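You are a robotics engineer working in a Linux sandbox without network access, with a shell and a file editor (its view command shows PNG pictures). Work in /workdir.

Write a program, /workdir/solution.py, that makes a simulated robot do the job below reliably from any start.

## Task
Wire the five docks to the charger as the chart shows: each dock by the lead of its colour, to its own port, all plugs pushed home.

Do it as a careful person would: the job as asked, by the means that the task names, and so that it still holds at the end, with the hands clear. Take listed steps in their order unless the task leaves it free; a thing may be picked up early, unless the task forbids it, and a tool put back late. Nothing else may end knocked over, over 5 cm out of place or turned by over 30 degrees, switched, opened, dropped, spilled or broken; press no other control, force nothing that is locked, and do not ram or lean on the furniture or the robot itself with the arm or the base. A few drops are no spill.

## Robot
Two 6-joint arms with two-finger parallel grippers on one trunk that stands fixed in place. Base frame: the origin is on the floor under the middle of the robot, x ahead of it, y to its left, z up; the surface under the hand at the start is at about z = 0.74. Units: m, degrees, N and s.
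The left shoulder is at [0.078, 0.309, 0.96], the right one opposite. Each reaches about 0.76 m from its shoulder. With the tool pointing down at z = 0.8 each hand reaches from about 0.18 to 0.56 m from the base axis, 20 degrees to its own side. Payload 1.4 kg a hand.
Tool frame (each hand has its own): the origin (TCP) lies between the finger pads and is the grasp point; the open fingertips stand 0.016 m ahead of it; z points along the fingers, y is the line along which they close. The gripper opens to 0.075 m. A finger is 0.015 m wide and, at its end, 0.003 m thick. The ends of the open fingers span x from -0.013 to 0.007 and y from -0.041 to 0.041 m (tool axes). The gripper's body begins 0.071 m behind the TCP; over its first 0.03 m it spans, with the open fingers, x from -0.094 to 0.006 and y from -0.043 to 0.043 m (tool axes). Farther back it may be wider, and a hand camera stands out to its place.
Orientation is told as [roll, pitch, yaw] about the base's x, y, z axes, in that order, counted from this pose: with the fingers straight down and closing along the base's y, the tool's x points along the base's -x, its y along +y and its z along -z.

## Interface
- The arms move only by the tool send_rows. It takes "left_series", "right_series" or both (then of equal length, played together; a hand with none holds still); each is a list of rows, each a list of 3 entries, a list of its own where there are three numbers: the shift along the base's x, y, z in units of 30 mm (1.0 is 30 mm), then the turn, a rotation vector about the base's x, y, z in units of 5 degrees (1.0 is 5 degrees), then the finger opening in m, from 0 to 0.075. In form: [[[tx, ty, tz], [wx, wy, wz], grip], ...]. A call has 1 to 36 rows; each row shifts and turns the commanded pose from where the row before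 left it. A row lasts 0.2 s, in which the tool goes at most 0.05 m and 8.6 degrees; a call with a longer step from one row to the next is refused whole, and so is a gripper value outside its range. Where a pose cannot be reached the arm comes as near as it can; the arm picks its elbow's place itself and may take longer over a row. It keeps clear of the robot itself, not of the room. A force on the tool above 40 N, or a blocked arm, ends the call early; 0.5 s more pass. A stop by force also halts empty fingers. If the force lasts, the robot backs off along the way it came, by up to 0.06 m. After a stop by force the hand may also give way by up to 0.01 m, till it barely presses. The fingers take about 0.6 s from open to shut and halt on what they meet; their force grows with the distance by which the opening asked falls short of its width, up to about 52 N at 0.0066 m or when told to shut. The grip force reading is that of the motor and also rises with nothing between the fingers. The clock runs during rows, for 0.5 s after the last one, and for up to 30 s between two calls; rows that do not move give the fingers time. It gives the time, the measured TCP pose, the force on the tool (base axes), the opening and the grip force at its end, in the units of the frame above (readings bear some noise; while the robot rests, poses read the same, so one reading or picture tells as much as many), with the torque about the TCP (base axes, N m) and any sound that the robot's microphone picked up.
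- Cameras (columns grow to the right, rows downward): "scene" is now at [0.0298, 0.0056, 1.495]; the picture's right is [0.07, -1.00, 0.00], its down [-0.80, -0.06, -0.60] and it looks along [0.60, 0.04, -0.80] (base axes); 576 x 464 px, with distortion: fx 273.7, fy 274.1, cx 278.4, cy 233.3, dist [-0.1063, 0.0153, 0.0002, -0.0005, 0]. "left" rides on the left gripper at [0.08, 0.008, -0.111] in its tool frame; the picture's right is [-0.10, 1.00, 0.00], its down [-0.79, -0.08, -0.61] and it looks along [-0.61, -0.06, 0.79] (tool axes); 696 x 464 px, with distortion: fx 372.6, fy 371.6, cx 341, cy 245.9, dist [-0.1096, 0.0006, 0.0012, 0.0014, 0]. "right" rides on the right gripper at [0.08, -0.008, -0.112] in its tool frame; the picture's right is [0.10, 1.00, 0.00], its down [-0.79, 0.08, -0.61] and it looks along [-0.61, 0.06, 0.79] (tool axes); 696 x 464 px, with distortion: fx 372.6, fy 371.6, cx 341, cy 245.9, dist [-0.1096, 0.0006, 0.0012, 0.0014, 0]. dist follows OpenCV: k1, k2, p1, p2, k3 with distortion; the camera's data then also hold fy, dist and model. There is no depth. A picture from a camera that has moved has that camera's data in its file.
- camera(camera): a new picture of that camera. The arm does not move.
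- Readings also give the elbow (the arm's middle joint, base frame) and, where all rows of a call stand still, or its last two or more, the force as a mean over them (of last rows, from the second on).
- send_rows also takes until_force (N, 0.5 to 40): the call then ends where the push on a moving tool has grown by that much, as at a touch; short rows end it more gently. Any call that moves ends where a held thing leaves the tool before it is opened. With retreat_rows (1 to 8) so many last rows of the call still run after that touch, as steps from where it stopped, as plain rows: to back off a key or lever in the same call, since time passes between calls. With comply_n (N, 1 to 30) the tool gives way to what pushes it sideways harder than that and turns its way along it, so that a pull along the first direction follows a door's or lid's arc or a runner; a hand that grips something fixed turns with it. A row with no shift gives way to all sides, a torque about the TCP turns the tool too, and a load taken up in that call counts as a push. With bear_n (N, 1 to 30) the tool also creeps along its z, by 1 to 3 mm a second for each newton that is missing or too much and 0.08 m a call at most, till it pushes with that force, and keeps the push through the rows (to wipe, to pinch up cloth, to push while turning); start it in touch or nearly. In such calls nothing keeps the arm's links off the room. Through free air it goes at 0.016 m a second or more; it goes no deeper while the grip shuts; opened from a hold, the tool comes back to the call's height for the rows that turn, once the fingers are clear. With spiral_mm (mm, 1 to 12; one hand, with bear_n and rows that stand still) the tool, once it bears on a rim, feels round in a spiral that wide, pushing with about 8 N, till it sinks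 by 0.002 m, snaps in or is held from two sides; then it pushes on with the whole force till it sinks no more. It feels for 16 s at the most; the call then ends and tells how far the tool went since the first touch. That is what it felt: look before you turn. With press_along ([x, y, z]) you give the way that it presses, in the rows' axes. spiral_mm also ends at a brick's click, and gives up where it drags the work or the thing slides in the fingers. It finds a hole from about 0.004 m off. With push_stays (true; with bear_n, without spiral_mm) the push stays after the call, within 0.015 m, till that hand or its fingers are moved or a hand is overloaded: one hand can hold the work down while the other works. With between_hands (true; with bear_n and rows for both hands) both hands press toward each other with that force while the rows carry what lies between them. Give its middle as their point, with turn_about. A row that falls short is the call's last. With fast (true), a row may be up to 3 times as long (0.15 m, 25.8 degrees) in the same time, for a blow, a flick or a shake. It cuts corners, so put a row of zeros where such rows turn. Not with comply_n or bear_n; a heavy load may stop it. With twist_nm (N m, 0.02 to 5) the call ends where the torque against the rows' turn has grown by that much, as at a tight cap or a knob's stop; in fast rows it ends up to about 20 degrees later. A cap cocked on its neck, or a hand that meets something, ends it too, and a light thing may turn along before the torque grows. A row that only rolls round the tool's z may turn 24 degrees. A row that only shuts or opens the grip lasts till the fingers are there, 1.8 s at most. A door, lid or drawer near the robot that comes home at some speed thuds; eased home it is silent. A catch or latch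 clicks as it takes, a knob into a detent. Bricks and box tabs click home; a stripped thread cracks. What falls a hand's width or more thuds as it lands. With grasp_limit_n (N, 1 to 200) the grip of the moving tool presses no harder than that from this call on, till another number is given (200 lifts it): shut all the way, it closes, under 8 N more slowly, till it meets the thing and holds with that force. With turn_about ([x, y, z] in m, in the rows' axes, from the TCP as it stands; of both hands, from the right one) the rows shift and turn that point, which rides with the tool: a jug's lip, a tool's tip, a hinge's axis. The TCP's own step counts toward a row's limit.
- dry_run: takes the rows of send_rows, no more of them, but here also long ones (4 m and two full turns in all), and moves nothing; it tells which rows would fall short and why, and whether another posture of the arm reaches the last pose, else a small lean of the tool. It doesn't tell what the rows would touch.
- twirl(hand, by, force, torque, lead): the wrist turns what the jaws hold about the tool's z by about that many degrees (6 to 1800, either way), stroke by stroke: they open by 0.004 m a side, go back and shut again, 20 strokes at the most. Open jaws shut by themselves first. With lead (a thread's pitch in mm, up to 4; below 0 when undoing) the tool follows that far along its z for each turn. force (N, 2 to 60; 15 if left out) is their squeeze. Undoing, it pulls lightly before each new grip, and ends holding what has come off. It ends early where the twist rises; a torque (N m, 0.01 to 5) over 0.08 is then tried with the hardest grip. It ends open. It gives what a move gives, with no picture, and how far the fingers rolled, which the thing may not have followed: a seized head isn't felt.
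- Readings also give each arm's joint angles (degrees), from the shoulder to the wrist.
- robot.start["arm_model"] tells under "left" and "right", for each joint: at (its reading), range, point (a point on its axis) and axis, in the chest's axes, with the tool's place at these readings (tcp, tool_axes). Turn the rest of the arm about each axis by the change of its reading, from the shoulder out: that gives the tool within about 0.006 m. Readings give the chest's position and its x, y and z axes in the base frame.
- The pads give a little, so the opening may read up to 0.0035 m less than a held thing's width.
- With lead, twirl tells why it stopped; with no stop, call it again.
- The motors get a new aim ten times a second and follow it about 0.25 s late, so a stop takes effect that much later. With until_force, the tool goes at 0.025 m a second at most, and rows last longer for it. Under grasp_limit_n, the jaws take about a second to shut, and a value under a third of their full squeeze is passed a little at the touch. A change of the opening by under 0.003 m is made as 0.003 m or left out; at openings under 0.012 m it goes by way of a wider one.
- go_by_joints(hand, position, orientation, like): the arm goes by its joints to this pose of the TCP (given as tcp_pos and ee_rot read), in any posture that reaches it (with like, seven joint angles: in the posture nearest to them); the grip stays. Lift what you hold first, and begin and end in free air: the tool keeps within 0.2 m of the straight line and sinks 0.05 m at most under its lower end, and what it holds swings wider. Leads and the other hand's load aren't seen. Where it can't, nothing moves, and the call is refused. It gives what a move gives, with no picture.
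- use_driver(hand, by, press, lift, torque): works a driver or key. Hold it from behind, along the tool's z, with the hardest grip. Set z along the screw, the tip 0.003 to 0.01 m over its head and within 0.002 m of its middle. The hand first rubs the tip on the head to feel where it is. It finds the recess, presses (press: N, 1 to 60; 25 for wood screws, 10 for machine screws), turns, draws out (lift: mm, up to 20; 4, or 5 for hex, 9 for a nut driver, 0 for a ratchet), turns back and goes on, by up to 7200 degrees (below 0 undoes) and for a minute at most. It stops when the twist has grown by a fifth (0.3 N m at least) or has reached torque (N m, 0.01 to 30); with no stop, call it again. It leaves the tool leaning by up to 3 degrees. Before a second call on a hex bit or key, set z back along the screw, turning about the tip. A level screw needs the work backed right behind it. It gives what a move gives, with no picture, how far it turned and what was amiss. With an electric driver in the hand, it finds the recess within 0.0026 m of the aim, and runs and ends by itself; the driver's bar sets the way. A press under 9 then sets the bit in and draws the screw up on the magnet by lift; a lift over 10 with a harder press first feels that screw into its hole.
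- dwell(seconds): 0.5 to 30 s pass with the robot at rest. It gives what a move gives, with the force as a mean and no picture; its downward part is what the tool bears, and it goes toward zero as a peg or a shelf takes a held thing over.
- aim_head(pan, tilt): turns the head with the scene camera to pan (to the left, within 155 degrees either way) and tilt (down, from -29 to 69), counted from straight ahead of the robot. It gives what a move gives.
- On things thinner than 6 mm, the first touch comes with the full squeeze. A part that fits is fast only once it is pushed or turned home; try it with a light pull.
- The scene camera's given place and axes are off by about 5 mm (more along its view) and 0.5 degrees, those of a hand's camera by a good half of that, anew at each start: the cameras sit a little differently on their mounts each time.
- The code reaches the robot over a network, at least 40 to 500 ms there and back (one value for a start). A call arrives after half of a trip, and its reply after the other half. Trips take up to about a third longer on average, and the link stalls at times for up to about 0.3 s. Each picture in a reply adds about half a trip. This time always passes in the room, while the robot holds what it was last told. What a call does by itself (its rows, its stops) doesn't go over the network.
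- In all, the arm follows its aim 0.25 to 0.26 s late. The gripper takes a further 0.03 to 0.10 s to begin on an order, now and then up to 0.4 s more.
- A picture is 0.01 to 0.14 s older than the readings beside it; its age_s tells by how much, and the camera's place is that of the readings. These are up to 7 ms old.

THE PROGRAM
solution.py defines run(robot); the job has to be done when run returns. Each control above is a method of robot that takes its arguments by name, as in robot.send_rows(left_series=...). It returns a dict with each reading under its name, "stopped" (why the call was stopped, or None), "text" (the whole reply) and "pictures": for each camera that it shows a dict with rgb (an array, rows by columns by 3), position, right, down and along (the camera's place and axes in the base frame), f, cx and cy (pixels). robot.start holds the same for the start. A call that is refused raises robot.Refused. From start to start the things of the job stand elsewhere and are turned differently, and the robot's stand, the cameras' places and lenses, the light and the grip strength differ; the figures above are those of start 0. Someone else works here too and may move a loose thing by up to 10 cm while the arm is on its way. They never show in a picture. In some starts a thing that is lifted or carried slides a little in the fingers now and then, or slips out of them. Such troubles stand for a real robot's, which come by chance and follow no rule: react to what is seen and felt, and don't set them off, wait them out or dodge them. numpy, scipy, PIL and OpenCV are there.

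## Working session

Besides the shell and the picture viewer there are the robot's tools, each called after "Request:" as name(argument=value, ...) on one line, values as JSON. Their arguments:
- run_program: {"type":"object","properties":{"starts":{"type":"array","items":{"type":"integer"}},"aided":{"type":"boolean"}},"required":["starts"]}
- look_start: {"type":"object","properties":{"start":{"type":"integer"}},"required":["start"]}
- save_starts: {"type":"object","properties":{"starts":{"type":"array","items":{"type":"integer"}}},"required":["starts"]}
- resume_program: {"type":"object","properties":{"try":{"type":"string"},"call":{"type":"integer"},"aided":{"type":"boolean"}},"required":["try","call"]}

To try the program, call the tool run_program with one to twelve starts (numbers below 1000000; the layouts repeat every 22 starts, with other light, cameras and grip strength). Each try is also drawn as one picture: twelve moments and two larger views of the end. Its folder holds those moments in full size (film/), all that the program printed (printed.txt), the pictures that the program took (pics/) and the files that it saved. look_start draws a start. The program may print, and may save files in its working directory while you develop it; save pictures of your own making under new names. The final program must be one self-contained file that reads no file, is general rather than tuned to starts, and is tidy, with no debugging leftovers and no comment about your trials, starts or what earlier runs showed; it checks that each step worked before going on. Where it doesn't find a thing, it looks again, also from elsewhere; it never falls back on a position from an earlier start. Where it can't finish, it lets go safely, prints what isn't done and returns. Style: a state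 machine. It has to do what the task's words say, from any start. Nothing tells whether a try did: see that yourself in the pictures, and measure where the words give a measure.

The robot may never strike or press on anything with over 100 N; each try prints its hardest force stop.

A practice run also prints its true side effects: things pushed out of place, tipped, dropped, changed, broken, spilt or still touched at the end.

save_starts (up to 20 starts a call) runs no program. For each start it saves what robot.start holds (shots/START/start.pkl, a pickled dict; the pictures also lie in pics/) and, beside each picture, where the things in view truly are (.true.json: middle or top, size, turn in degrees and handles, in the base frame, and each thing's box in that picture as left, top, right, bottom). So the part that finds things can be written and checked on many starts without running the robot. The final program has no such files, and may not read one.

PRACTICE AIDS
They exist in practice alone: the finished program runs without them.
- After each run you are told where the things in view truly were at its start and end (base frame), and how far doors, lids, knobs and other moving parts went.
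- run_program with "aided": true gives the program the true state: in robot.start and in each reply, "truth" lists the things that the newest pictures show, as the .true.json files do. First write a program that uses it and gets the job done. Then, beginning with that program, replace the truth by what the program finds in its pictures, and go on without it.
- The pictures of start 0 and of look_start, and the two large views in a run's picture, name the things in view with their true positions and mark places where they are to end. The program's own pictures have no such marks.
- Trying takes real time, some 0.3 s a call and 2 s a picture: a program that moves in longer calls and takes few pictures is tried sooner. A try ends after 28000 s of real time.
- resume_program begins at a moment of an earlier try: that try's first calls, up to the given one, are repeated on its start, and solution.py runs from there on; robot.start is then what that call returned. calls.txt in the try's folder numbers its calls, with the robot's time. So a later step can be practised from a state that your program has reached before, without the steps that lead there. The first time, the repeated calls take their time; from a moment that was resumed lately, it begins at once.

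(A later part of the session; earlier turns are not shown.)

```bash
cd /workdir && cat src/p6_plan.py; cat dev/hooks.py dev/resume.py dev/x3.py dev/case.py
```

```text
# ----------------------------------------------------------------------------
# Room to move: clearances, routes, grips and places to set a plug down.
# ----------------------------------------------------------------------------

PUSH_PITCH = 43 * DEG                           # keeps the hand off both the table and the socket's face
PITCH_RANGE = np.array([35, 53]) * DEG
MOST_LEAN = 38 * DEG                            # how far the hand can roll with a plug on the table
PUSH_REACH = 0.38                               # an arm pushes badly farther to the side of its shoulder
HOVER = 0.055
SPREAD = 0.012                                  # how much wider than a thing the fingers open
LEASH = 0.43                                    # how far apart the ends of a cord may be taken
CRUISE = TABLE + 0.085                          # takes the fingers over the cords of seated plugs
STAGES = np.stack(np.meshgrid(np.arange(0.21, 0.62, 0.015), np.arange(-0.72, 0.721, 0.03), [LYING],
                              indexing="ij"), -1)[:, :, 0]
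HEADINGS = np.arange(-180, 180, 15) * DEG
FINGER_SECTIONS = [(.002, .012, .003), (-.010, .007, .005), (.002, -.004, .009), (-.020, -.008, .010),
                   (-.002, -.025, .017), (-.035, -.025, .017), (-.005, -.05, .024), (-.035, -.05, .024),
                   (-.06, -.055, .024)]         # tool x, tool z, thickness
PALM = ([(x, y, -.086, .017) for x in (-.079, -.044, -.009) for y in (-.04, -.014, .014, .04)]
        + [(x, y, z, .007) for x in (-.087, -.001) for y in (-.05, .05) for z in (-.078, -.094)]
        + [(-.044, 0, -.125, .035), (-.044, 0, -.166, .04), (.08, 0, -.111, .022), (.04, 0, -.115, .012)])
TRUNK = np.array([[[-.3, -.48, 0], [.17, .48, .852]], [[-.1, -.06, 0], [.08, .06, 1.6]],
                  [[0, .23, 0], [.135, .38, 1.0]], [[0, -.38, 0], [.135, -.23, 1.0]]])


def hand_spheres(opening):
    fingers = [(x, side * (opening + t) / 2, z, t / 2) for x, z, t in FINGER_SECTIONS for side in (-1, 1)]
    spheres = np.array(fingers + PALM)
    return spheres[:, :3], spheres[:, 3]


def gap(points, radii, boxes):
    """The least distance between any of some spheres (last but one axis) and some boxes."""
    least = np.full(points.shape[:-2], np.inf)
    for low, high in boxes:
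        outside = np.maximum(np.maximum(low - points, points - high), 0)
        least = np.minimum(least, (length(outside) - radii).min(-1))
    return least


def box(point, low, high):
    return np.array([point + low, point + high])


def fixture_boxes(feet):
    """Boxes round the charger, the docks, what stands in them, the chart and all past the table's ends."""
    *docks, charger = feet
    boxes = [box(charger, -CHARGER * [0, .5, 0], CHARGER * [1, .5, 1]),
             box(charger, [0.02, -0.12, 0], [0.07, 0.12, 0.004]),
             box(charger, [0.075, -0.6, 0], [0.4, 0.6, 0.35]),
             box(charger, [-0.5, -1, 0], [0.2, -0.84, 0.35]), box(charger, [-0.5, 0.84, 0], [0.2, 1, 0.35])]
    for foot in docks:
        boxes += [box(foot, -DOCK * [0, .5, 0], DOCK * [1, .5, 1]),
                  box(foot, [0.022, -0.025, 0], [0.072, 0.025, 0.245]),
                  box(foot, [-0.02, -0.01, 0], [0, 0.01, 0.009])]
    return boxes


def room(arm, tcp, axes, opening, boxes):
    """Clearance of the hand and forearm at true poses; below zero also where out of reach."""
    tcp, axes = np.broadcast_arrays(tcp[..., None], axes)
    shape, tcp, axes = tcp.shape[:-2], tcp[..., 0].reshape(-1, 3), axes.reshape(-1, 3, 3)
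    q, margin = arm.joints_for(tcp, axes)
    result, fine = np.full(len(q), -1.0), margin > 2.5 * DEG
    centres, radii = hand_spheres(opening)
    read_tcp, read_axes, joints, hinges = arm.linkage.forward(q[fine])
    hand = tcp[fine, None] + centres @ np.swapaxes(axes[fine], 1, 2)
    forearm = joints[:, None, 3] + np.array([0, .2, .4])[:, None] * (joints[:, None, 2] - joints[:, None, 3])
    motor = joints[:, None, 4] - 0.065 * hinges[:, None, 4]
    own = gap(read_tcp[:, None] + centres @ np.swapaxes(read_axes, 1, 2), radii, TRUNK)
    result[fine] = np.min([gap(hand, radii, boxes), gap(forearm, 0.05, boxes), gap(motor, 0.04, boxes),
                           np.where(own > 0, own + 0.02, -1),
                           (hand[..., 2] - radii)[:, -len(PALM):].min(1) - TABLE], 0)
    return result.reshape(shape)


def by_joints(arm, poses):
    """Rows through some poses with the joints moving evenly between them."""
    knots = np.array([arm.linkage.inverse(p - arm.model[SHIFT], a)[0] for p, a in poses])
    spans = [max(abs(b - a).max() / (6 * DEG), 1e-6) for a, b in zip(knots, knots[1:])]
    spans = np.r_[0, np.cumsum(np.maximum(spans, length(np.diff([p for p, _ in poses], axis=0)) / 0.03))]
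    total = spans[-1]
    marks = np.r_[np.linspace(0, total, int(total) + 3)[1:-1], total - np.array([.3, .08, 0]) * min(total / 2, 1)]
    tcp, axes, _, _ = arm.linkage.forward(np.stack([np.interp(marks, spans, q) for q in knots.T], -1))
    return tcp + arm.model[SHIFT], axes


def route(arm, goal, boxes, anchor=None, cruise=CRUISE):
    """Rows to a pose that keep clear of all, and within a cord's length of its anchor."""
    start = arm.pose
    ends = [room(arm, *pose, arm.grip, boxes) for pose in (start, goal)]
    if ends[1] < 0:
        raise Setback(f"the {arm.side} hand has no room where it is to go")
    lifts = [EZ * up - EX * back for up in (0, 0.045, 0.09, 0.16, 0.24) for back in (0, 0.04, 0.09)]
    ways = sorted(itertools.product(lifts, repeat=2), key=lambda pair: length(pair[0]) + length(pair[1]))
    middle = np.array([0.33, (start[0][1] + goal[0][1]) / 2, 0.96]), tool_axes(0, 0)
    for wanted, detour, (rise, fall) in itertools.product((0.022, 0.008), ([], [middle]), ways):
        poses = [start, (start[0] + rise, start[1]), *detour, (goal[0] + fall, goal[1]), goal]
        for tcp, axes in (arm.sweep(poses, 0.03, 6.5 * DEG), by_joints(arm, poses)):
            way_out, way_in = length(tcp - start[0]), length(tcp - goal[0])
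            needed = np.minimum(wanted, np.minimum(ends[0] + way_out / 4, ends[1] + way_in / 4) - 0.003)
            floor = np.minimum(cruise, np.minimum(start[0][2] + way_out * 0.6, goal[0][2] + way_in * 0.6)) - 0.004
            taut = anchor is not None and length(tcp - anchor).max() > 0.01 + max(
                LEASH, length(start[0] - anchor), length(goal[0] - anchor))
            if ((tcp[:, 2] >= floor).all() and not taut
                    and arm.joints_for(tcp, axes)[1].min() > 0.6 * DEG
                    and abs(np.diff(arm.joints_for(tcp, axes)[0], axis=0)).max(initial=0) < 30 * DEG
                    and (room(arm, tcp, axes, arm.grip, boxes) >= needed).all()):
                return tcp, axes
    raise Setback(f"the {arm.side} hand finds no clear way")


class Grip:
    """A way to hold a lying plug by its sides: from behind or (flipped) from its tip."""

    def __init__(self, arm, pitch, roll=0.0, flipped=False):
        self.arm, self.pitch, self.roll, self.flipped = arm, pitch, roll, flipped
        self.steep = pitch < PITCH_RANGE[0]
        self.can_push = not self.steep and not flipped

    def pose(self, centre, yaw, tilt=0.0):
        """The tool's pose; a steep grip takes the plug's upper part, above any cord beside it."""
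        frame = turn(2, yaw + np.pi * self.flipped) @ turn(0, self.roll) @ turn(1, tilt if self.flipped else -tilt)
        axes = frame @ tool_axes(0, self.pitch)
        behind, low = 0.007 - 0.005 * self.pitch / PUSH_PITCH, 0.001 if self.steep or self.roll else 0.003
        return centre - frame @ [behind, 0, low] - axes @ FINGERTIP, axes

    def room(self, centre, yaw, boxes, opening=0.03, tilt=0.0):
        tcp, axes = self.pose(centre, yaw, tilt)
        return np.minimum(*(room(self.arm, tcp + EZ * up, axes, opening, boxes) for up in (0, HOVER)))

    def tipping(self, stage, sense, boxes):
        """The pose that tips a plug over from its side, and the way out from it; None without room."""
        tcp, axes = self.pose(stage.centre, stage.yaw)
        roll = spin(stage.axes[:, 0] * sense * 55 * DEG)
        tcp, axes, away = stage.centre + EZ * 0.003 + roll @ (tcp - stage.centre), roll @ axes, roll[:, 2]
        clear = room(self.arm, tcp + np.array([0 * EZ, EZ * 0.04, away * HOVER]), axes, 0.03, boxes).min() > 0.004
        return (tcp, axes, away) if clear else None

    def winding(self, centre, yaw):
        """The hand's yaw, counted on past a half turn as the arm's joints add up to it."""
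        base = bearing(centre - self.arm.linkage.base)
        return base + wrap(yaw + np.pi * self.flipped - base)


class Planner:
    """Chooses grips, and places on the table to set a plug down."""

    def __init__(self, arms, fixtures):
        self.arms, self.fixtures, self.maps = arms, fixtures, {}

    def open_grips(self, plug, boxes, roll=0.0):
        """The grips with room at a plug, the plainer ones first; failing those, grips that lean aside.

        The grips for pushing have the given roll.
        """
        plain = ([(pitch * DEG, roll) for pitch in (43, 38, 48)] + [(pitch * DEG, 0) for pitch in (0, 15, 28, -12)])
        leaning = [(pitch * DEG, side * 18 * DEG) for pitch in (0, 15, 28) for side in (-1, 1)]
        for choices in (plain, leaning):
            grips = [Grip(arm, *angles, flipped) for flipped in (False, True) for angles in choices
                     for arm in self.arms if not (flipped and angles[1] == roll != 0)]
            grips = [grip for grip in grips if grip.room(plug.centre, plug.yaw, boxes, plug.width + SPREAD) > 0.004]
            if grips:
                break
        return grips

    def reach(self, grip):
        """At which stages and headings a grip has room."""
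        key = grip.arm, grip.pitch, grip.roll
        if key not in self.maps:
            self.maps[key] = np.stack([Grip(*key).room(STAGES, yaw, self.fixtures) for yaw in HEADINGS], -1) > 0.008
        return np.roll(self.maps[key], len(HEADINGS) // 2 * grip.flipped, -1)

    def pushers(self, home):
        """The arms that can push a plug home there."""
        def fit(arm):
            return min(room(arm, *Grip(arm, pitch).pose(home.centre - EX * back, 0), 0.03, self.fixtures)
                       for pitch in PUSH_PITCH + np.array([-4, 4]) * DEG for back in (0, 0.022))
        near = [arm for arm in self.arms if abs(arm.linkage.base[1] - home.centre[1]) < PUSH_REACH]
        return [arm for arm in near if fit(arm) > 0] or [max(self.arms, key=fit)]

    def readiness(self, home, roll):
        """How surely a plug at each stage and heading can be taken in a grip for pushing it home."""
        return np.max([ndimage.uniform_filter(self.reach(Grip(arm, PUSH_PITCH, roll)) * 1.0, (3, 3, 5),
                                              mode=("constant", "constant", "wrap")) for arm in self.pushers(home)], 0)

    def cheapest(self, grips, plug, anchor, cost, boxes, tip_sense=0):
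        """The grip and the stage with the least cost, given one for each stage and heading; or None.

        A cord that is bent far round from its other end, the anchor, springs back or loops.
        """
        options, chord = [], bearing(plug.centre - anchor)
        unturned = wrap(plug.yaw - chord) - wrap(bearing(STAGES - anchor) - chord)[..., None]
        for grip in grips:
            turns = grip.winding(STAGES[..., None, :], HEADINGS) - grip.winding(plug.centre, plug.yaw)
            bend = abs(unturned + turns)
            total = cost + 0.04 * abs(turns) + 0.05 * (bend + abs(grip.pitch)) + 3 * (bend - 100 * DEG).clip(0)
            total = np.where(self.reach(grip) & (abs(turns) < 170 * DEG), total, np.inf)
            for at in zip(*np.unravel_index(np.argsort(total, None)[:200], total.shape)):
                stage = Plug(STAGES[at[:2]], HEADINGS[at[2]], plug.width)
                if (np.isfinite(total[at]) and grip.room(stage.centre, stage.yaw, boxes) > 0.006
                        and (not tip_sense or grip.tipping(stage, tip_sense, boxes))):
                    options.append((total[at], grip, stage))
                    break
        return min(options, key=lambda option: option[0])[1:] if options else None

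import time, traceback
LOG=[]
S0=np.c_[np.array([[.485,.38],[.485,.29],[.565,-.25],[.485,-.39],[.485,-.48]]+[[.565,.067-.036*k] for k in range(5)]),[.774]*10]
def nm(end): return end.name.split()[1][0].upper()+end.kind[0]
def TR(w,end):
    return w.robot.truth.get(f"{end.name.split()[1]} {end.kind} plug")
def cmp(w,end,p):
    t=TR(w,end); s='at %s yaw %.0f w %.1f'%(p.centre.round(3)[:2],p.yaw/DEG,p.width*1e3)
    if not t: return s
    d=(p.centre-np.array(t['centre']))@turn(2,p.yaw)*1e3
    return s+' |err %s yaw %.0f ttilt %d'%(d.round(0),wrap(p.yaw-(t['yaw']+90)*DEG)/DEG,t['tilt']-90)+(' h%.0f'%(np.ptp(t['foot_top_z'])*1e3) if np.ptp(t['foot_top_z'])>0.0125 else '')
def slim(v):
    u=copy.copy(v); u.arm=getattr(getattr(v,'arm',None),'side','head'); u.rgb=cv2.imencode('.png',v.rgb)[1]; return u.__dict__
_fit=fit_plug
def fit_plug(*a,**k):
    p,e=_fit(*a,**k); fit_plug.err=e; fit_plug.plug=p; fit_plug.guess=a[2]; fit_plug.view=a[0]; return p,e
_fs=face_shift
def face_shift(*a):
    r=_fs(*a); face_shift.r=r; return r
_cs=chart_scores
def chart_scores(*a):
    r=_cs(*a)
    m,g=zip(*map(best_match,r)); say('    chart',''.join(str(k) for x in m for k in x)=='012430123410324',np.round(g,2))
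    return r
class Dev(Wiring):
    def run(self):
        self.t0=time.time()
        for name in 'find_layout measure_sockets read_chart choose locate search plan grasp set_aside tug carry align push release recover finish inspect reseat'.split():
            setattr(self,name,self.logged(name,getattr(self,name)))
        try: Wiring.run(self)
        except Exception: say(traceback.format_exc()); raise
        finally:
            keep=dict(log=LOG,friction={a.side:a.friction.__dict__ for a in self.arms},models={a.side:a.model for a in self.arms},start={k:v for k,v in self.robot.start.items()})
            if self.ends:
                keep['eyes']={getattr(k,'side',k):e.__dict__ for k,e in self.eyes.items()}
                keep['sockets']=[dict(point=s.point,face=s.face,in_dock=s.in_dock) for s in self.survey.sockets]
            pickle.dump(keep,open('log.pkl','wb'))
            say('END calls',self.robot.n,'sim %.0f'%self.robot.clock,'real %.0f'%(time.time()-self.t0),'cpu %.0f'%time.process_time(),'setbacks',self.setbacks,'seated',sum(e.seated for e in self.ends))
    def rec(self,what,view,end=None,**k):
        e=end or self.end
        LOG.append(dict(what=what,view=slim(view),n=self.robot.n,**(dict(lead=e.lead,kind=e.kind,truth=TR(self,e),socket=e.socket.point) if e else {}),
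                        **{a:(b.__dict__.copy() if isinstance(b,Plug) else b) for a,b in k.items()}))
    def head_view(self,n):
        v=Wiring.head_view(self,n)
        if self.ends: self.rec('head',self.survey.place_head(v),boxes=self.fixed(),all=dict(self.robot.truth))
        return v
    def logged(self,name,f):
        def g():
            say('--',name,'#%d'%self.robot.n,'t=%.0f'%self.robot.clock,nm(self.end) if self.end else '')
            if self.robot.clock>getattr(self,'LIMIT',2200) and name=='choose': say('TIME LIMIT'); return None
            fit_plug.view=None
            try: r=f()
            except (Setback,self.robot.Refused) as t:
                say('!! SETBACK',t); raise
            except Exception:
                say('!! ERROR',traceback.format_exc()); raise
            finally:
                if name in('grasp','reseat') and fit_plug.view:
                    say('    low %.2f'%fit_plug.err,cmp(self,self.end,fit_plug.plug),'width',self.grip.arm.width)
                    self.rec('low',fit_plug.view,guess=fit_plug.guess,plug=fit_plug.plug)
            e=self.end
            if name=='measure_sockets':
                P=np.array([s.point for s in self.survey.sockets]); c=P[7]-S0[7]; self.S=S0+np.r_[np.round(c[:2]/.05)*.05,0]
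                say('socket err %.1f'%(abs(P-self.S).max()*1e3),[len(s.sightings) for s in self.survey.sockets])
            if name=='locate' and r.__name__=='plan': say('   ',cmp(self,e,e.plug),*[k.upper() for k,v in self.around.__dict__.items() if v])
            if name=='plan' and r.__name__=='grasp':
                g=self.grip; say('    grip',g.arm.side,round(g.pitch/DEG),'flip'*g.flipped,'roll%d'%(g.roll/DEG) if g.roll else '',*(['stage',self.stage.centre[:2],round(self.stage.yaw/DEG)] if self.stage else []),'tow'*int(self.towing),'tip%d'%self.tip_sense if self.stage and self.tip_sense else '')
            return r
        g.__name__=name
        return g
    def spot(self,view,near,reach):
        r=Wiring.spot(self,view,near,reach); self.rec('top',view,near=near,reach=reach,**(dict(plug=self.end.plug) if r else {}))
        if not r: say('    notseen near',near[:2].round(2),'true',(TR(self,self.end) or {}).get('centre'))
        return r
    def see_hold(self):
        g=self.hold.plug(self.grip.arm.pose); fit_plug.view=None
        try: return Wiring.see_hold(self)
        finally:
            if fit_plug.view:
                p=self.hold.plug(fit_plug.view.tool); t=TR(self,self.end)
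                self.rec('hold',fit_plug.view,guess=g,plug=p)
                say('    hold #%d %.2f'%(self.robot.n,fit_plug.err),(self.hold.rear*1e3).round(1),'lp %.0f'%(self.hold.pitch/DEG),'tilt %.0f'%(p.tilt/DEG),'true',t and t['tilt']-90)
    def descend(self,arm,tcp,axes):
        n=self.robot.n
        try: return Wiring.descend(self,arm,tcp,axes)
        finally: say('    land',((arm.pose[0]-tcp)*1e3).round(1),'fixed'*(self.robot.n-n>2))
    def feel(self,*a):
        v,g,p,er=fit_plug.view,fit_plug.guess,fit_plug.plug,fit_plug.err
        r=Wiring.feel(self,*a); fit_plug.view,fit_plug.guess,fit_plug.plug,fit_plug.err=v,g,p,er
        if r and r.startswith('on'): say('    ROLL',r,round(self.end.roll/DEG))
        return r
    def last_look(self,view,grip,guess):
        p=None
        try:
            p=Wiring.last_look(self,view,grip,guess); return p
        finally:
            if p: fit_plug.plug=p
            if p and p.tilt: say('    NOSEDOWN %.0f'%(p.tilt/DEG))
    def plan_tug(self,view):
        r=Wiring.plan_tug(self,view); self.rec('top',view,near=self.end.place,reach=0.16)
        if r: say('    piece',r[0].centre[:2].round(3),r[1].arm.side,round(r[1].pitch/DEG),'to',r[2].centre[:2])
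        return r
    def standing_out(self,view,end):
        r=Wiring.standing_out(self,view,end); self.rec('home',view,end,guess=fit_plug.guess,plug=fit_plug.plug)
        say('   ',nm(end),'%.2f %.1f'%(fit_plug.err,r*1e3),'' if r<PROUD else 'OUT'); return r
    def miss(self):
        m=Wiring.miss(self); t=TR(self,self.end); true=None
        if t:
            tip=np.array(t['centre'])+0.023*np.array([1,np.sin((t['yaw']+90)*DEG),np.sin((t['tilt']-90)*DEG)])
            true=((tip-self.S[length(self.S-self.end.socket.point).argmin()])*1e3).round(1)
        say('      miss',(m[1:]*1e3).round(1),'true',true,'shift',(face_shift.r[0][1:]*1e3).round(1),'score %.2f'%face_shift.r[1]); return m
def run(robot):
    Dev(Rec(robot)).run()

def restore(robot,run,n):
    """a Wiring as it stood at call n of a run"""
    D=pickle.load(open(f'/workdir/runs/{run}/log.pkl','rb')); now=robot.start
    R=Rec(robot); R.start=D['start']; R.n=n; w=Dev(R)
    for a in w.arms:
        a.model=D['models'][a.side]; a.read(now); a.slack=np.zeros(6); a.command=a.q.copy(); a.adrift=True
        a.grip=0.0 if a.width<0.02 else a.width
        if 'friction' in D: a.friction.__dict__.update(D['friction'][a.side])
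    w.eyes={}
    for k,e in D['eyes'].items():
        eye=Eye.__new__(Eye); eye.__dict__.update(e); w.eyes[{a.side:a for a in w.arms}.get(k,k)]=eye
    w.survey=s=Survey.__new__(Survey); s.sockets=[]
    for d in D['sockets']:
        k=Socket(d['point'],d['in_dock']); k.face=d['face']; m=k.face[58:63,k.face.shape[1]//2:].mean(0); k.round=k.in_dock and m[9:12].mean()<m[:3].mean()/2; s.sockets.append(k)
    s.docks,s.ports=s.sockets[:5],s.sockets[5:]
    h=[r for r in D['log'] if r['what']=='head'][0]['view']; s.mount=np.r_[spin_between(np.eye(3),np.eye(3))+Rotation.from_matrix(h['told'][1].T@h['axes']).as_rotvec(),(h['origin']-h['told'][0])@h['told'][1]]
    feet=np.array([k.point for k in s.sockets])-EZ*(SOCKET_HEIGHT-TABLE)
    w.fixtures=fixture_boxes(s.feet); w.planner=Planner(w.arms,w.fixtures)
    P=np.array([k.point for k in s.sockets]); c=P[7]-S0[7]; w.S=S0+np.r_[np.round(c[:2]/.05)*.05,0]
    for dock,(name,port) in enumerate(zip('blue green pink yellow red'.split(),(1,0,3,2,4))):
        lead=dock if 'colours' in D['eyes']['head'] else list(PALETTE).index(name)
        f=End(lead,'flat',s.ports[port],f"the {name} lead's charger plug"); m=End(lead,'small',s.docks[dock],f"the {name} lead's dock plug")
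        f.other,m.other=m,f; w.ends+=[f,m]
    w.by={nm(e):e for e in w.ends}; w.D=D
    return w
def in_hand(w,name,n):
    r=min((r for r in w.D['log'] if r['what']=='hold'),key=lambda r:abs(r['n']-n)); arm={a.side:a for a in w.arms}[r['view']['arm']]
    p=Plug.__new__(Plug); p.__dict__.update(r['plug']); w.end=w.by[name]; w.end.other.seated=True
    tcp,axes=r['view']['tool']; w.hold=Hold(p,(tcp,axes)); w.hold.pitch=w.hold.first_pitch=np.arccos(-(axes.T@p.axes[:,2])[2])
    w.grip=Grip(arm,PUSH_PITCH); w.rounds=0; w.taken=(arm,tcp,axes); return arm

def run(robot):
    RUN,N,NAME,SEAT=CASE
    w=restore(robot,RUN,N); w.t0=time.time()
    for a in w.arms: a.settle()
    for k in SEAT: w.by[k].seated=True
    w.head_pose=None
    for name in 'choose locate search plan grasp set_aside tug carry align push release recover finish inspect reseat'.split():
        setattr(w,name,w.logged(name,getattr(w,name)))
    state=w.choose; e=w.by[NAME]
    while state and not e.seated and e.tries<14:
        try: state=state()
        except w.troubles: state=w.recover
    pickle.dump(dict(log=LOG,models={a.side:a.model for a in w.arms},start=w.D['start'],eyes=w.D['eyes']),open('log.pkl','wb'))
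CASE='041_start3',353,'Bs','Rs Rf Ys Yf Ps Pf'.split(),0.0,1
```

```bash
cd /workdir && cat src/p3_head.py src/p4_hand.py; sed -n 305,316p src/p7_job.py
```

```text
# ----------------------------------------------------------------------------
# The things of the job, and what the head camera tells about them.
# ----------------------------------------------------------------------------

COUNT = 5
SOCKET_HEIGHT = TABLE + 0.034
DOCK = np.array([0.09, 0.074, 0.056])           # depth, width, height
CHARGER = np.array([0.09, 0.195, 0.06])
PORT_PITCH = 0.036
CHART_LEAN, HEADER_HEIGHT = 28 * DEG, TABLE + 0.25
FIRST_SWATCH, ROW_PITCH = (216, 76), 41         # pixels in a head-on picture of the chart
TINT_AXES = np.array([[0.707, -0.707, 0], [0.408, 0.408, -0.816]], np.float32)
HEADER_TINT = np.array([-0.35, -0.17])
PALETTE = {"blue": (58, 102, 190), "green": (70, 160, 88), "pink": (230, 146, 183),
           "red": (200, 72, 63), "yellow": (230, 199, 74)}

CELL = 0.002
MAP = np.stack(np.meshgrid(np.arange(0.16, 0.8, CELL), np.arange(-0.75, 0.75, CELL), [0.0],
                           indexing="ij"), -1)[:, :, 0]


def blur(image, sigma):
    return cv2.GaussianBlur(image.astype(np.float32), (0, 0), sigma)


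def disc(radius):
    return cv2.getStructuringElement(cv2.MORPH_ELLIPSE, (2 * radius + 1,) * 2)


def tint(rgb):
    """Colour without its brightness, as a point in the plane; grey is at the origin."""
    return np.log(np.asarray(rgb, np.float32) + 6) @ TINT_AXES.T


def along(hue, colour, spread):
    """How much of a colour each tint holds; zero where its hue is another."""
    share = hue @ colour / (colour @ colour)
    return share * (share * length(colour) > length(hue) * np.cos(spread))


def peaks(score, floor, spacing, most):
    """Indices of the highest local maxima, each at least a spacing from the others."""
    score, found = score.copy(), []
    while len(found) < most and score.max() > floor:
        at = np.array(np.unravel_index(score.argmax(), score.shape))
        found.append(at)
        low, high = np.maximum(at - spacing, 0), at + spacing + 1
        score[low[0]:high[0], low[1]:high[1]] = -np.inf
    return found


def table_tint(*views):
    """The tint and the brightness of the table's top."""
    middle = MAP[60:180:4, 200:550:4] + EZ * TABLE
    colours = np.vstack([view.sample(view.rgb, middle)[view.sees(middle)] for view in views])
    return np.median(tint(colours), 0), np.median(colours.sum(1))


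def window_mean(image, xs, ys):
    """Mean of a table map over a window given in metres from each cell."""
    (x0, x1), (y0, y1) = np.round(np.array([xs, ys]) / CELL).astype(int)
    mean = cv2.blur(image.astype(np.float32), (y1 - y0 + 1, x1 - x0 + 1), anchor=(0, 0))
    return ndimage.shift(mean, (-x0, -y0), order=0)


def find_fixtures(view):
    """Middles of the front foot edges of the charger and the docks, and the docks' white."""
    ground, bright = table_tint(view)
    top = view.sample(view.rgb, MAP + EZ * TABLE)
    hue, light = tint(blur(top, 1)) - ground, top.sum(-1) / bright
    plain = (length(hue) < 0.09) & (light > 0.4)
    dark = (light < 0.45) & (length(hue) < 0.45) & (light > 0)
    white = (hue[..., 1] > 0.08) & (length(hue - [0.08, 0.2]) < 0.2) & (light > 0.45)

    half = CHARGER[1] / 2
    score = (window_mean(dark, (0.002, 0.03), (-half, half))
             + window_mean(dark, (0.05, 0.08), (-half, half))
             - window_mean(dark, (-0.03, -0.002), (-half, half))
             - window_mean(dark, (0.002, 0.03), (half, half + 0.02)) / 2
             - window_mean(dark, (0.002, 0.03), (-half - 0.02, -half)) / 2)
    score[window_mean(plain, (-0.1, -0.02), (-half, half)) < 0.4] = 0
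    found = peaks(score, 1.0, 1, 1)
    if not found:
        raise Setback("no charger in view")
    charger = MAP[tuple(found[0])] + EZ * TABLE

    half = DOCK[1] / 2
    score = (window_mean(white, (0.002, 0.02), (-half, half))
             + window_mean(white, (-0.018, -0.004), (-0.008, 0.008)) / 2
             - window_mean(white, (-0.02, -0.002), (0.016, half)) / 2
             - window_mean(white, (-0.02, -0.002), (-half, -0.016)) / 2
             - window_mean(white, (-0.06, -0.03), (-half, half)))
    score[window_mean(plain, (-0.1, -0.03), (-half, half)) < 0.4] = 0
    score[MAP[..., 0] > charger[0] + CHARGER[0] / 2] = 0
    found = peaks(score, 1.05, np.array([40, 35]), COUNT)
    if len(found) < COUNT:
        raise Setback(f"only {len(found)} docks in view")
    docks = np.array(sorted((MAP[tuple(at)] + EZ * TABLE for at in found), key=lambda p: -p[1]))
    return charger, docks, np.median([tint(top[i + 3:i + 25, j - 12:j + 13]) for i, j in found], (0, 1, 2))


def blobs(mask, least):
    """Pixel lists (column, row) of the mask's parts, the largest first."""
    count, labels, stats, _ = cv2.connectedComponentsWithStats(mask.astype(np.uint8))
    order = sorted(range(1, count), key=lambda k: -stats[k, cv2.CC_STAT_AREA])
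    return [np.argwhere(labels == k)[:, ::-1] for k in order if stats[k, cv2.CC_STAT_AREA] >= least]


def find_chart(view, white):
    """A grid of points on the chart: the board under a bar of the header's colour, with a column of swatches."""
    header = along(tint(blur(view.rgb, 1.0)) - white, HEADER_TINT, 17 * DEG) > 0.3
    for radius in (5, 9, 3):
        bars = cv2.morphologyEx(header.astype(np.uint8), cv2.MORPH_CLOSE, disc(radius))
        for bar in blobs(cv2.morphologyEx(bars, cv2.MORPH_OPEN, disc(2)), 400):
            corners = cv2.boxPoints(cv2.minAreaRect(bar))
            corners = corners[np.argsort(corners[:, 0])]
            left, right = view.on_plane(corners.reshape(2, 2, 2).mean(1), 2, HEADER_HEIGHT)
            across = right - left
            down = np.cross(across, EZ) * np.sin(CHART_LEAN) - EZ * length(across) * np.cos(CHART_LEAN)
            s, t = np.meshgrid(np.linspace(-0.05, 1.05, 440), np.linspace(0, 0.75, 300))
            board = left + s[..., None] * across + t[..., None] * down
            if chart_rows(view, board):
                return board
    raise Setback("no chart in view")


def dark_strokes(grey, radius):
    paper = cv2.morphologyEx(grey, cv2.MORPH_CLOSE, disc(radius))
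    return (paper - grey) / (paper + 20)


def light_strokes(grey, radius):
    return cv2.morphologyEx(np.log(grey + 25), cv2.MORPH_TOPHAT, disc(radius))


def chart_rows(view, board):
    """For each row of the chart its swatch's tint and the ink of its name and its number."""
    rgb = view.sample(view.rgb, board, cv2.INTER_CUBIC)
    hue = tint(blur(rgb, 1.5))
    hue -= np.median(hue[50:260, 40:400], (0, 1))
    patches = blobs(cv2.morphologyEx((length(hue) > 0.13).astype(np.uint8), cv2.MORPH_OPEN, disc(6)), 350)
    spots = np.array([patch.mean(0) for patch in patches if len(patch) < 1600]).reshape(-1, 2)
    steps = (spots[:, 1] - FIRST_SWATCH[1]) / ROW_PITCH
    index = steps.round()
    fits = (abs(spots[:, 0] - FIRST_SWATCH[0]) < 16) & (abs(steps - index) < 0.4) & (0 <= index) & (index < COUNT)
    if len(set(index[fits])) < COUNT - 1:
        return None
    slope, first = np.polyfit(index[fits], spots[fits], 1)
    ink = dark_strokes(rgb.mean(-1).astype(np.float32), 6)
    return [(np.median(hue[y - 6:y + 7, x - 10:x + 11], (0, 1)),
             ink[y - 13:y + 14, x - 190:x - 26], ink[y - 17:y + 18, x + 129:x + 184])
            for x, y in (first + np.outer(range(COUNT), slope)).round().astype(int)]


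def glyph(ink, size, trim=(0, 0)):
    """Writing cut to its outline and brought to one size, with unit contrast."""
    spans = []
    for profile in (np.sort(ink, 0)[-4:].mean(0), ink.mean(1) if size[0] > size[1] else ink.max(1)):
        inked = np.nonzero(profile >= 0.6 * profile.min() + 0.4 * profile.max())[0]
        spans.append(np.array([inked[0] - 0.5, inked[-1] + 0.5]))
    xs, ys = spans[0] + np.array(trim) * np.ptp(spans[0]), spans[1]
    grid = np.meshgrid(*(np.linspace(*(s + np.ptp(s) * np.array([-2, 2]) / n), n, dtype=np.float32)
                         for s, n in zip((xs, ys), size)))
    image = blur(cv2.remap(ink, *grid, cv2.INTER_LINEAR), 1.2)
    image -= image.mean(1, keepdims=True) if size[0] > size[1] else image.mean()
    return image.ravel() / (length(image.ravel()) + 1e-9)


def likeness(written, labels, size):
    """How well each piece of writing matches each label, allowing for a loose cut."""
    cuts = list(itertools.product(np.linspace(-2, 2, 5) / size[0], repeat=2))
    ours = np.array([[glyph(ink, size, cut) for cut in cuts] for ink in written])
    return (ours @ np.array([glyph(ink, size) for ink in labels]).T).max(1)


def chart_scores(rows, docks, ports):
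    """How well each row of the chart matches each lead's colour, each dock's name and each port's number."""
    swatches, names, numbers = zip(*rows)
    return [-length(np.array(swatches)[:, None] - tint(list(PALETTE.values()))),
            likeness(names, [dock.label for dock in docks], (110, 16)),
            likeness(numbers, [port.label for port in ports], (16, 22))]


def best_match(scores):
    """The one-to-one match with the highest score, and its lead over the next best."""
    orders = np.array(list(itertools.permutations(range(len(scores)))))
    totals = scores[np.arange(len(scores)), orders].sum(1)
    second, first = np.argsort(totals)[-2:]
    return orders[first], totals[first] - totals[second]


# ----------------------------------------------------------------------------
# What the hand cameras tell: sockets, the arms' true geometry, and plugs.
# ----------------------------------------------------------------------------

FINE = 0.0004
FINGERTIP = np.array([0.0052, 0, 0.0156])
OPEN_TIPS = FINGERTIP + np.outer([-1, 1], EY) * (OPEN / 2 + 0.0019)


def face_grid(centre, half_width, below, above):
    """Points on an upright face around a centre, in the order of a head-on picture."""
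    ys = np.arange(round(half_width / FINE), -round(half_width / FINE) - 1, -1) * FINE
    zs = np.arange(round(above / FINE), -round(below / FINE) - 1, -1) * FINE
    return centre + ys[None, :, None] * EY + zs[:, None, None] * EZ


def top_of(score, grid):
    """The point of a grid where a score peaks, between its cells, and that score."""
    i, j = np.array(np.unravel_index(score[1:-1, 1:-1].argmax(), np.array(score.shape) - 2)) + 1
    point = grid[i, j].copy()
    for low, high, step in ((score[i - 1, j], score[i + 1, j], grid[i + 1, j] - point),
                            (score[i, j - 1], score[i, j + 1], grid[i, j + 1] - point)):
        point += step * np.clip((high - low) / max(4 * score[i, j] - 2 * (low + high), 1e-9), -1, 1)
    return point, score[i, j]


class Socket:
    """A dock's socket or one of the charger's ports, with the writing above it."""

    def __init__(self, point, in_dock):
        self.point, self.in_dock = point.copy(), in_dock
        self.sightings = []

    def ink(self, view, grid):
        grey = view.sample(view.rgb.mean(-1).astype(np.float32), grid, cv2.INTER_CUBIC).clip(0)
        return (dark_strokes if self.in_dock else light_strokes)(blur(grey, 0.7), 7)

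    def find(self, view, reach):
        """The socket's pixel in a view, sought within a reach of where it should be."""
        grid = face_grid(self.point, reach + 0.012, reach + 0.012, reach + 0.012)
        grid, rim = (grid[::2, ::2], 15) if self.in_dock else (grid, 30)
        if self.in_dock:
            grey = blur(view.sample(view.rgb.max(-1).astype(np.float32), grid), 0.7)
            y, z = np.meshgrid(*[np.arange(-12, 13) * 2 * FINE] * 2)
            ring = (abs(np.hypot(y / 0.0085, z / 0.0062) - 1) < 0.1).astype(np.uint8)
            score = 1 - blur(grey, 2.2) / (cv2.erode(grey, ring) + 1e-3) - 40 / (cv2.erode(grey, ring) + 40) / 2
        else:
            y, z = np.meshgrid(np.arange(-24, 25) * FINE, np.arange(-15, 16) * FINE)
            outline = np.exp(-(np.maximum(abs(y) - 0.0068, abs(z) - 0.0032) / 0.0008) ** 2)
            ink = np.pad(self.ink(view, grid), ((15, 15), (24, 24)))
            score = cv2.matchTemplate(ink, outline.astype(np.float32), cv2.TM_CCOEFF_NORMED)
        inner = np.s_[rim:-rim, rim:-rim]
        point, best = top_of(score[inner], grid[inner])
        if best < (0.25 if self.in_dock else 0.75) or not view.sees(point, 12):
            return None
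        if self.in_dock:
            grid = face_grid(point, 0.008, 0.006, 0.006)
            grey = view.sample(view.rgb.max(-1).astype(np.float32), grid)
            weight = (grey.min() * 0.35 + np.median(grey) * 0.65 - grey).clip(0)
            point = np.average(grid.reshape(-1, 3), 0, weight.ravel() + 1e-9)
        return view.project(point)

    def face_points(self, centre, rim=0.0):
        half = DOCK[1] / 2 - 0.003 if self.in_dock else PORT_PITCH / 2
        return face_grid(centre, half + rim, 0.008 + rim, 0.024 + rim)

    def learn_face(self):
        """Averages the sightings from nearest ahead into a head-on picture of the face."""
        def slant(sighting):
            ray = self.point - sighting[1].origin
            return length(ray) ** 2 / ray[0]
        inks = [self.ink(view, self.face_points(view.on_plane(uv, 0, self.point[0])))
                for _, view, uv in sorted(self.sightings, key=slant)[:3]]
        self.face = np.median(inks, 0)
        self.label = self.face[12:42] if self.in_dock else self.face[2:42, 25:-25]
        mouth = self.face[58:63, self.face.shape[1] // 2:].mean(0)
        self.round = self.in_dock and mouth[9:12].mean() < mouth[:3].mean() / 2


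class Survey:
    """Fits the arms' models, the head's mount and the sockets' places to all sightings."""

    def __init__(self, arms, head, charger, docks):
        self.arms, self.head = arms, head
        self.feet_seen = head.project(np.vstack([docks, charger]))
        lift = EZ * (SOCKET_HEIGHT - TABLE)
        self.docks = [Socket(foot + lift, True) for foot in docks]
        self.ports = [Socket(charger + lift + EY * PORT_PITCH * (COUNT // 2 - k), False) for k in range(COUNT)]
        self.sockets = self.docks + self.ports
        self.mount, self.tips = np.zeros(6), {}

    def place_head(self, view, mount=None):
        mount = self.mount if mount is None else mount
        view.origin, view.axes = view.told[0] + view.told[1] @ mount[3:], view.told[1] @ spin(mount[:3])
        return view

    @property
    def feet(self):
        """Where the docks and the charger stand."""
        return np.array([s.point for s in self.docks + [self.ports[COUNT // 2]]]) - EZ * (SOCKET_HEIGHT - TABLE)

    def fit(self):
        groups = []
        for arm in self.arms:
            seen = [(k, view, uv) for k, socket in enumerate(self.sockets)
                    for owner, view, uv in socket.sightings if owner is arm]
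            if seen:
                index, views, uv = zip(*seen)
                q = np.array([view.q for view in views])
                same = np.array([[a is b for a in views] for b in views], float)
                count = same.sum(1, keepdims=True)
                shared = np.eye(len(q)) - same / count * (1 - 1 / np.sqrt(1 + count * 9))
                groups.append((arm, views[0], list(index), np.array(uv), q, np.array([v.slack for v in views]),
                               arm.linkage.weight_torque(q), arm.linkage.forward(q)[0].mean(0), shared / 0.4))

        def unpack(x):
            return x[:6] * np.repeat([0.8 * DEG, 0.006], 3), x[6:36].reshape(-1, 3) / 1000, \
                MODEL_PRIOR + x[36:].reshape(len(groups), -1) * MODEL_DOUBT

        def misfit(x):
            mount, points, models = unpack(x)
            feet = points[[*range(COUNT), COUNT + COUNT // 2]] - EZ * (SOCKET_HEIGHT - TABLE)
            errors = [x[:6], x[36:], (points[:, 2] - SOCKET_HEIGHT) / 0.0003,
                      (np.diff(points[COUNT:], axis=0) + EY * PORT_PITCH) / 0.0001,
                      (self.place_head(self.head, mount).project(feet) - self.feet_seen) / 0.8]
            for (arm, lens, index, uv, q, slack, load, told, weight), model in zip(groups, models):
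                tcp, axes = arm.true_pose(q, slack, model, load)
                errors.append((tcp.mean(0) - told) / 0.005)
                origin, axes = arm.camera_pose(tcp, axes, model)
                off = weight @ (lens.pixels(apply(np.swapaxes(axes, 1, 2), points[index] - origin)) - uv)
                if arm in self.tips:
                    origin, axes = arm.camera_in_tool(model)
                    off = np.vstack([off, lens.pixels((OPEN_TIPS - origin) @ axes) - self.tips[arm]])
                errors.append(off / (1 + (off / 4) ** 2) ** 0.25)
            return np.concatenate([e.ravel() for e in errors])

        start = np.r_[np.zeros(6), np.ravel([s.point for s in self.sockets]) * 1000,
                      np.ravel([(group[0].model - MODEL_PRIOR) / MODEL_DOUBT for group in groups])]
        result = least_squares(misfit, start, method="lm", ftol=1e-4, max_nfev=1500)
        self.mount, points, models = unpack(result.x)
        self.place_head(self.head)
        for group, model in zip(groups, models):
            group[0].model = model
        for socket, point in zip(self.sockets, points):
            socket.point = point
            for arm, view, _ in socket.sightings:
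                arm.place(view)
        return result.cost

    def find_fingertips(self, arm, views):
        """Notes where the open fingers end: they alone are dark in all the views."""
        grey = np.percentile([view.rgb.mean(-1) for view in views], 85, axis=0)
        tips = []
        for corner in views[0].project(views[0].tool[0] + OPEN_TIPS @ views[0].tool[1].T).astype(int) - 22:
            patch = grey[corner[1]:corner[1] + 45, corner[0]:corner[0] + 45]
            for finger in blobs(patch < np.percentile(patch, [5, 80]).mean(), 100)[:1]:
                end = finger[:, 1].min()
                if end > 0 and finger[:, 1].max() == 44:
                    tips.append(corner + [finger[finger[:, 1] <= end + 2, 0].mean(), end])
        if len(tips) == 2:
            self.tips[arm] = np.array(tips)

    def sight(self, arm, view, sockets, reach):
        """Notes those of the sockets that the view shows clear of the fingers."""
        found = 0
        for socket in sockets:
            ray = socket.point - view.origin
            face = socket.face_points(socket.point)[::10, ::10]
            if (view.sees(face, 5).all() and length(ray) < min(0.36, 1.7 * ray[0])
                    and not behind_fingers(view, face).any()):
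                uv = socket.find(view, reach)
                if uv is not None:
                    socket.sightings.append((arm, view, uv))
                    found += 1
        return found


def face_shift(view, sockets, hidden):
    """How far the faces round some sockets show from where the arm's model has them."""
    rim, total, strength = 0.008, 0, 0
    n = round(rim / FINE)
    for socket in sockets:
        grid = socket.face_points(socket.point, rim)
        clear = (view.sample(hidden, grid) < 0.1) & view.sees(grid, 2) & ~behind_fingers(view, grid, 0.002)
        clear = cv2.erode(clear.astype(np.uint8), disc(3)).astype(np.float32)
        ink, face = socket.ink(view, grid) * clear, socket.face.astype(np.float32)
        face = face - blur(face, 8)
        total = total + cv2.matchTemplate(ink, face, cv2.TM_CCORR)
        strength = strength + np.array([(ink[n:-n, n:-n] ** 2).sum(), ((face * clear[n:-n, n:-n]) ** 2).sum()])
    return top_of(total / (np.sqrt(strength.prod()) + 1e-6), face_grid(np.zeros(3), rim, rim, rim))


def behind_fingers(view, points, margin=0.004):
    """Whether the hand may hide these points from its own camera."""
    tcp, axes = view.tool
    eye, rays = (view.origin - tcp) @ axes, (points - view.origin) @ axes
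    x, y, z = np.moveaxis(eye + rays * (eye[0] / np.maximum(-rays[..., :1], 1e-6)), -1, 0)
    side = abs(y) - view.width / 2
    return (z < -0.06) | ((z < 0.016 + margin) & (side > -margin) & (side < margin + 0.004 + 0.4 * (0.016 - z)))
            arms = [grip.arm for grip in self.planner.open_grips(guess, self.fixed())
                    if grip.can_push and grip.arm in pushers and not self.towing][:1]
            arms += [arm for arm in self.nearest_first(guess.centre) if arm not in arms]
            for view in self.views_of(guess.centre, arms, LOOK_POSES, 2):
                if self.spot(view, guess.centre, 0.12):
                    return self.plan
                if end.plug is not guess:
                    return self.choose
        return self.search

    def search(self):
        """Looks along the table for a plug that is not where it was thought to be."""
```

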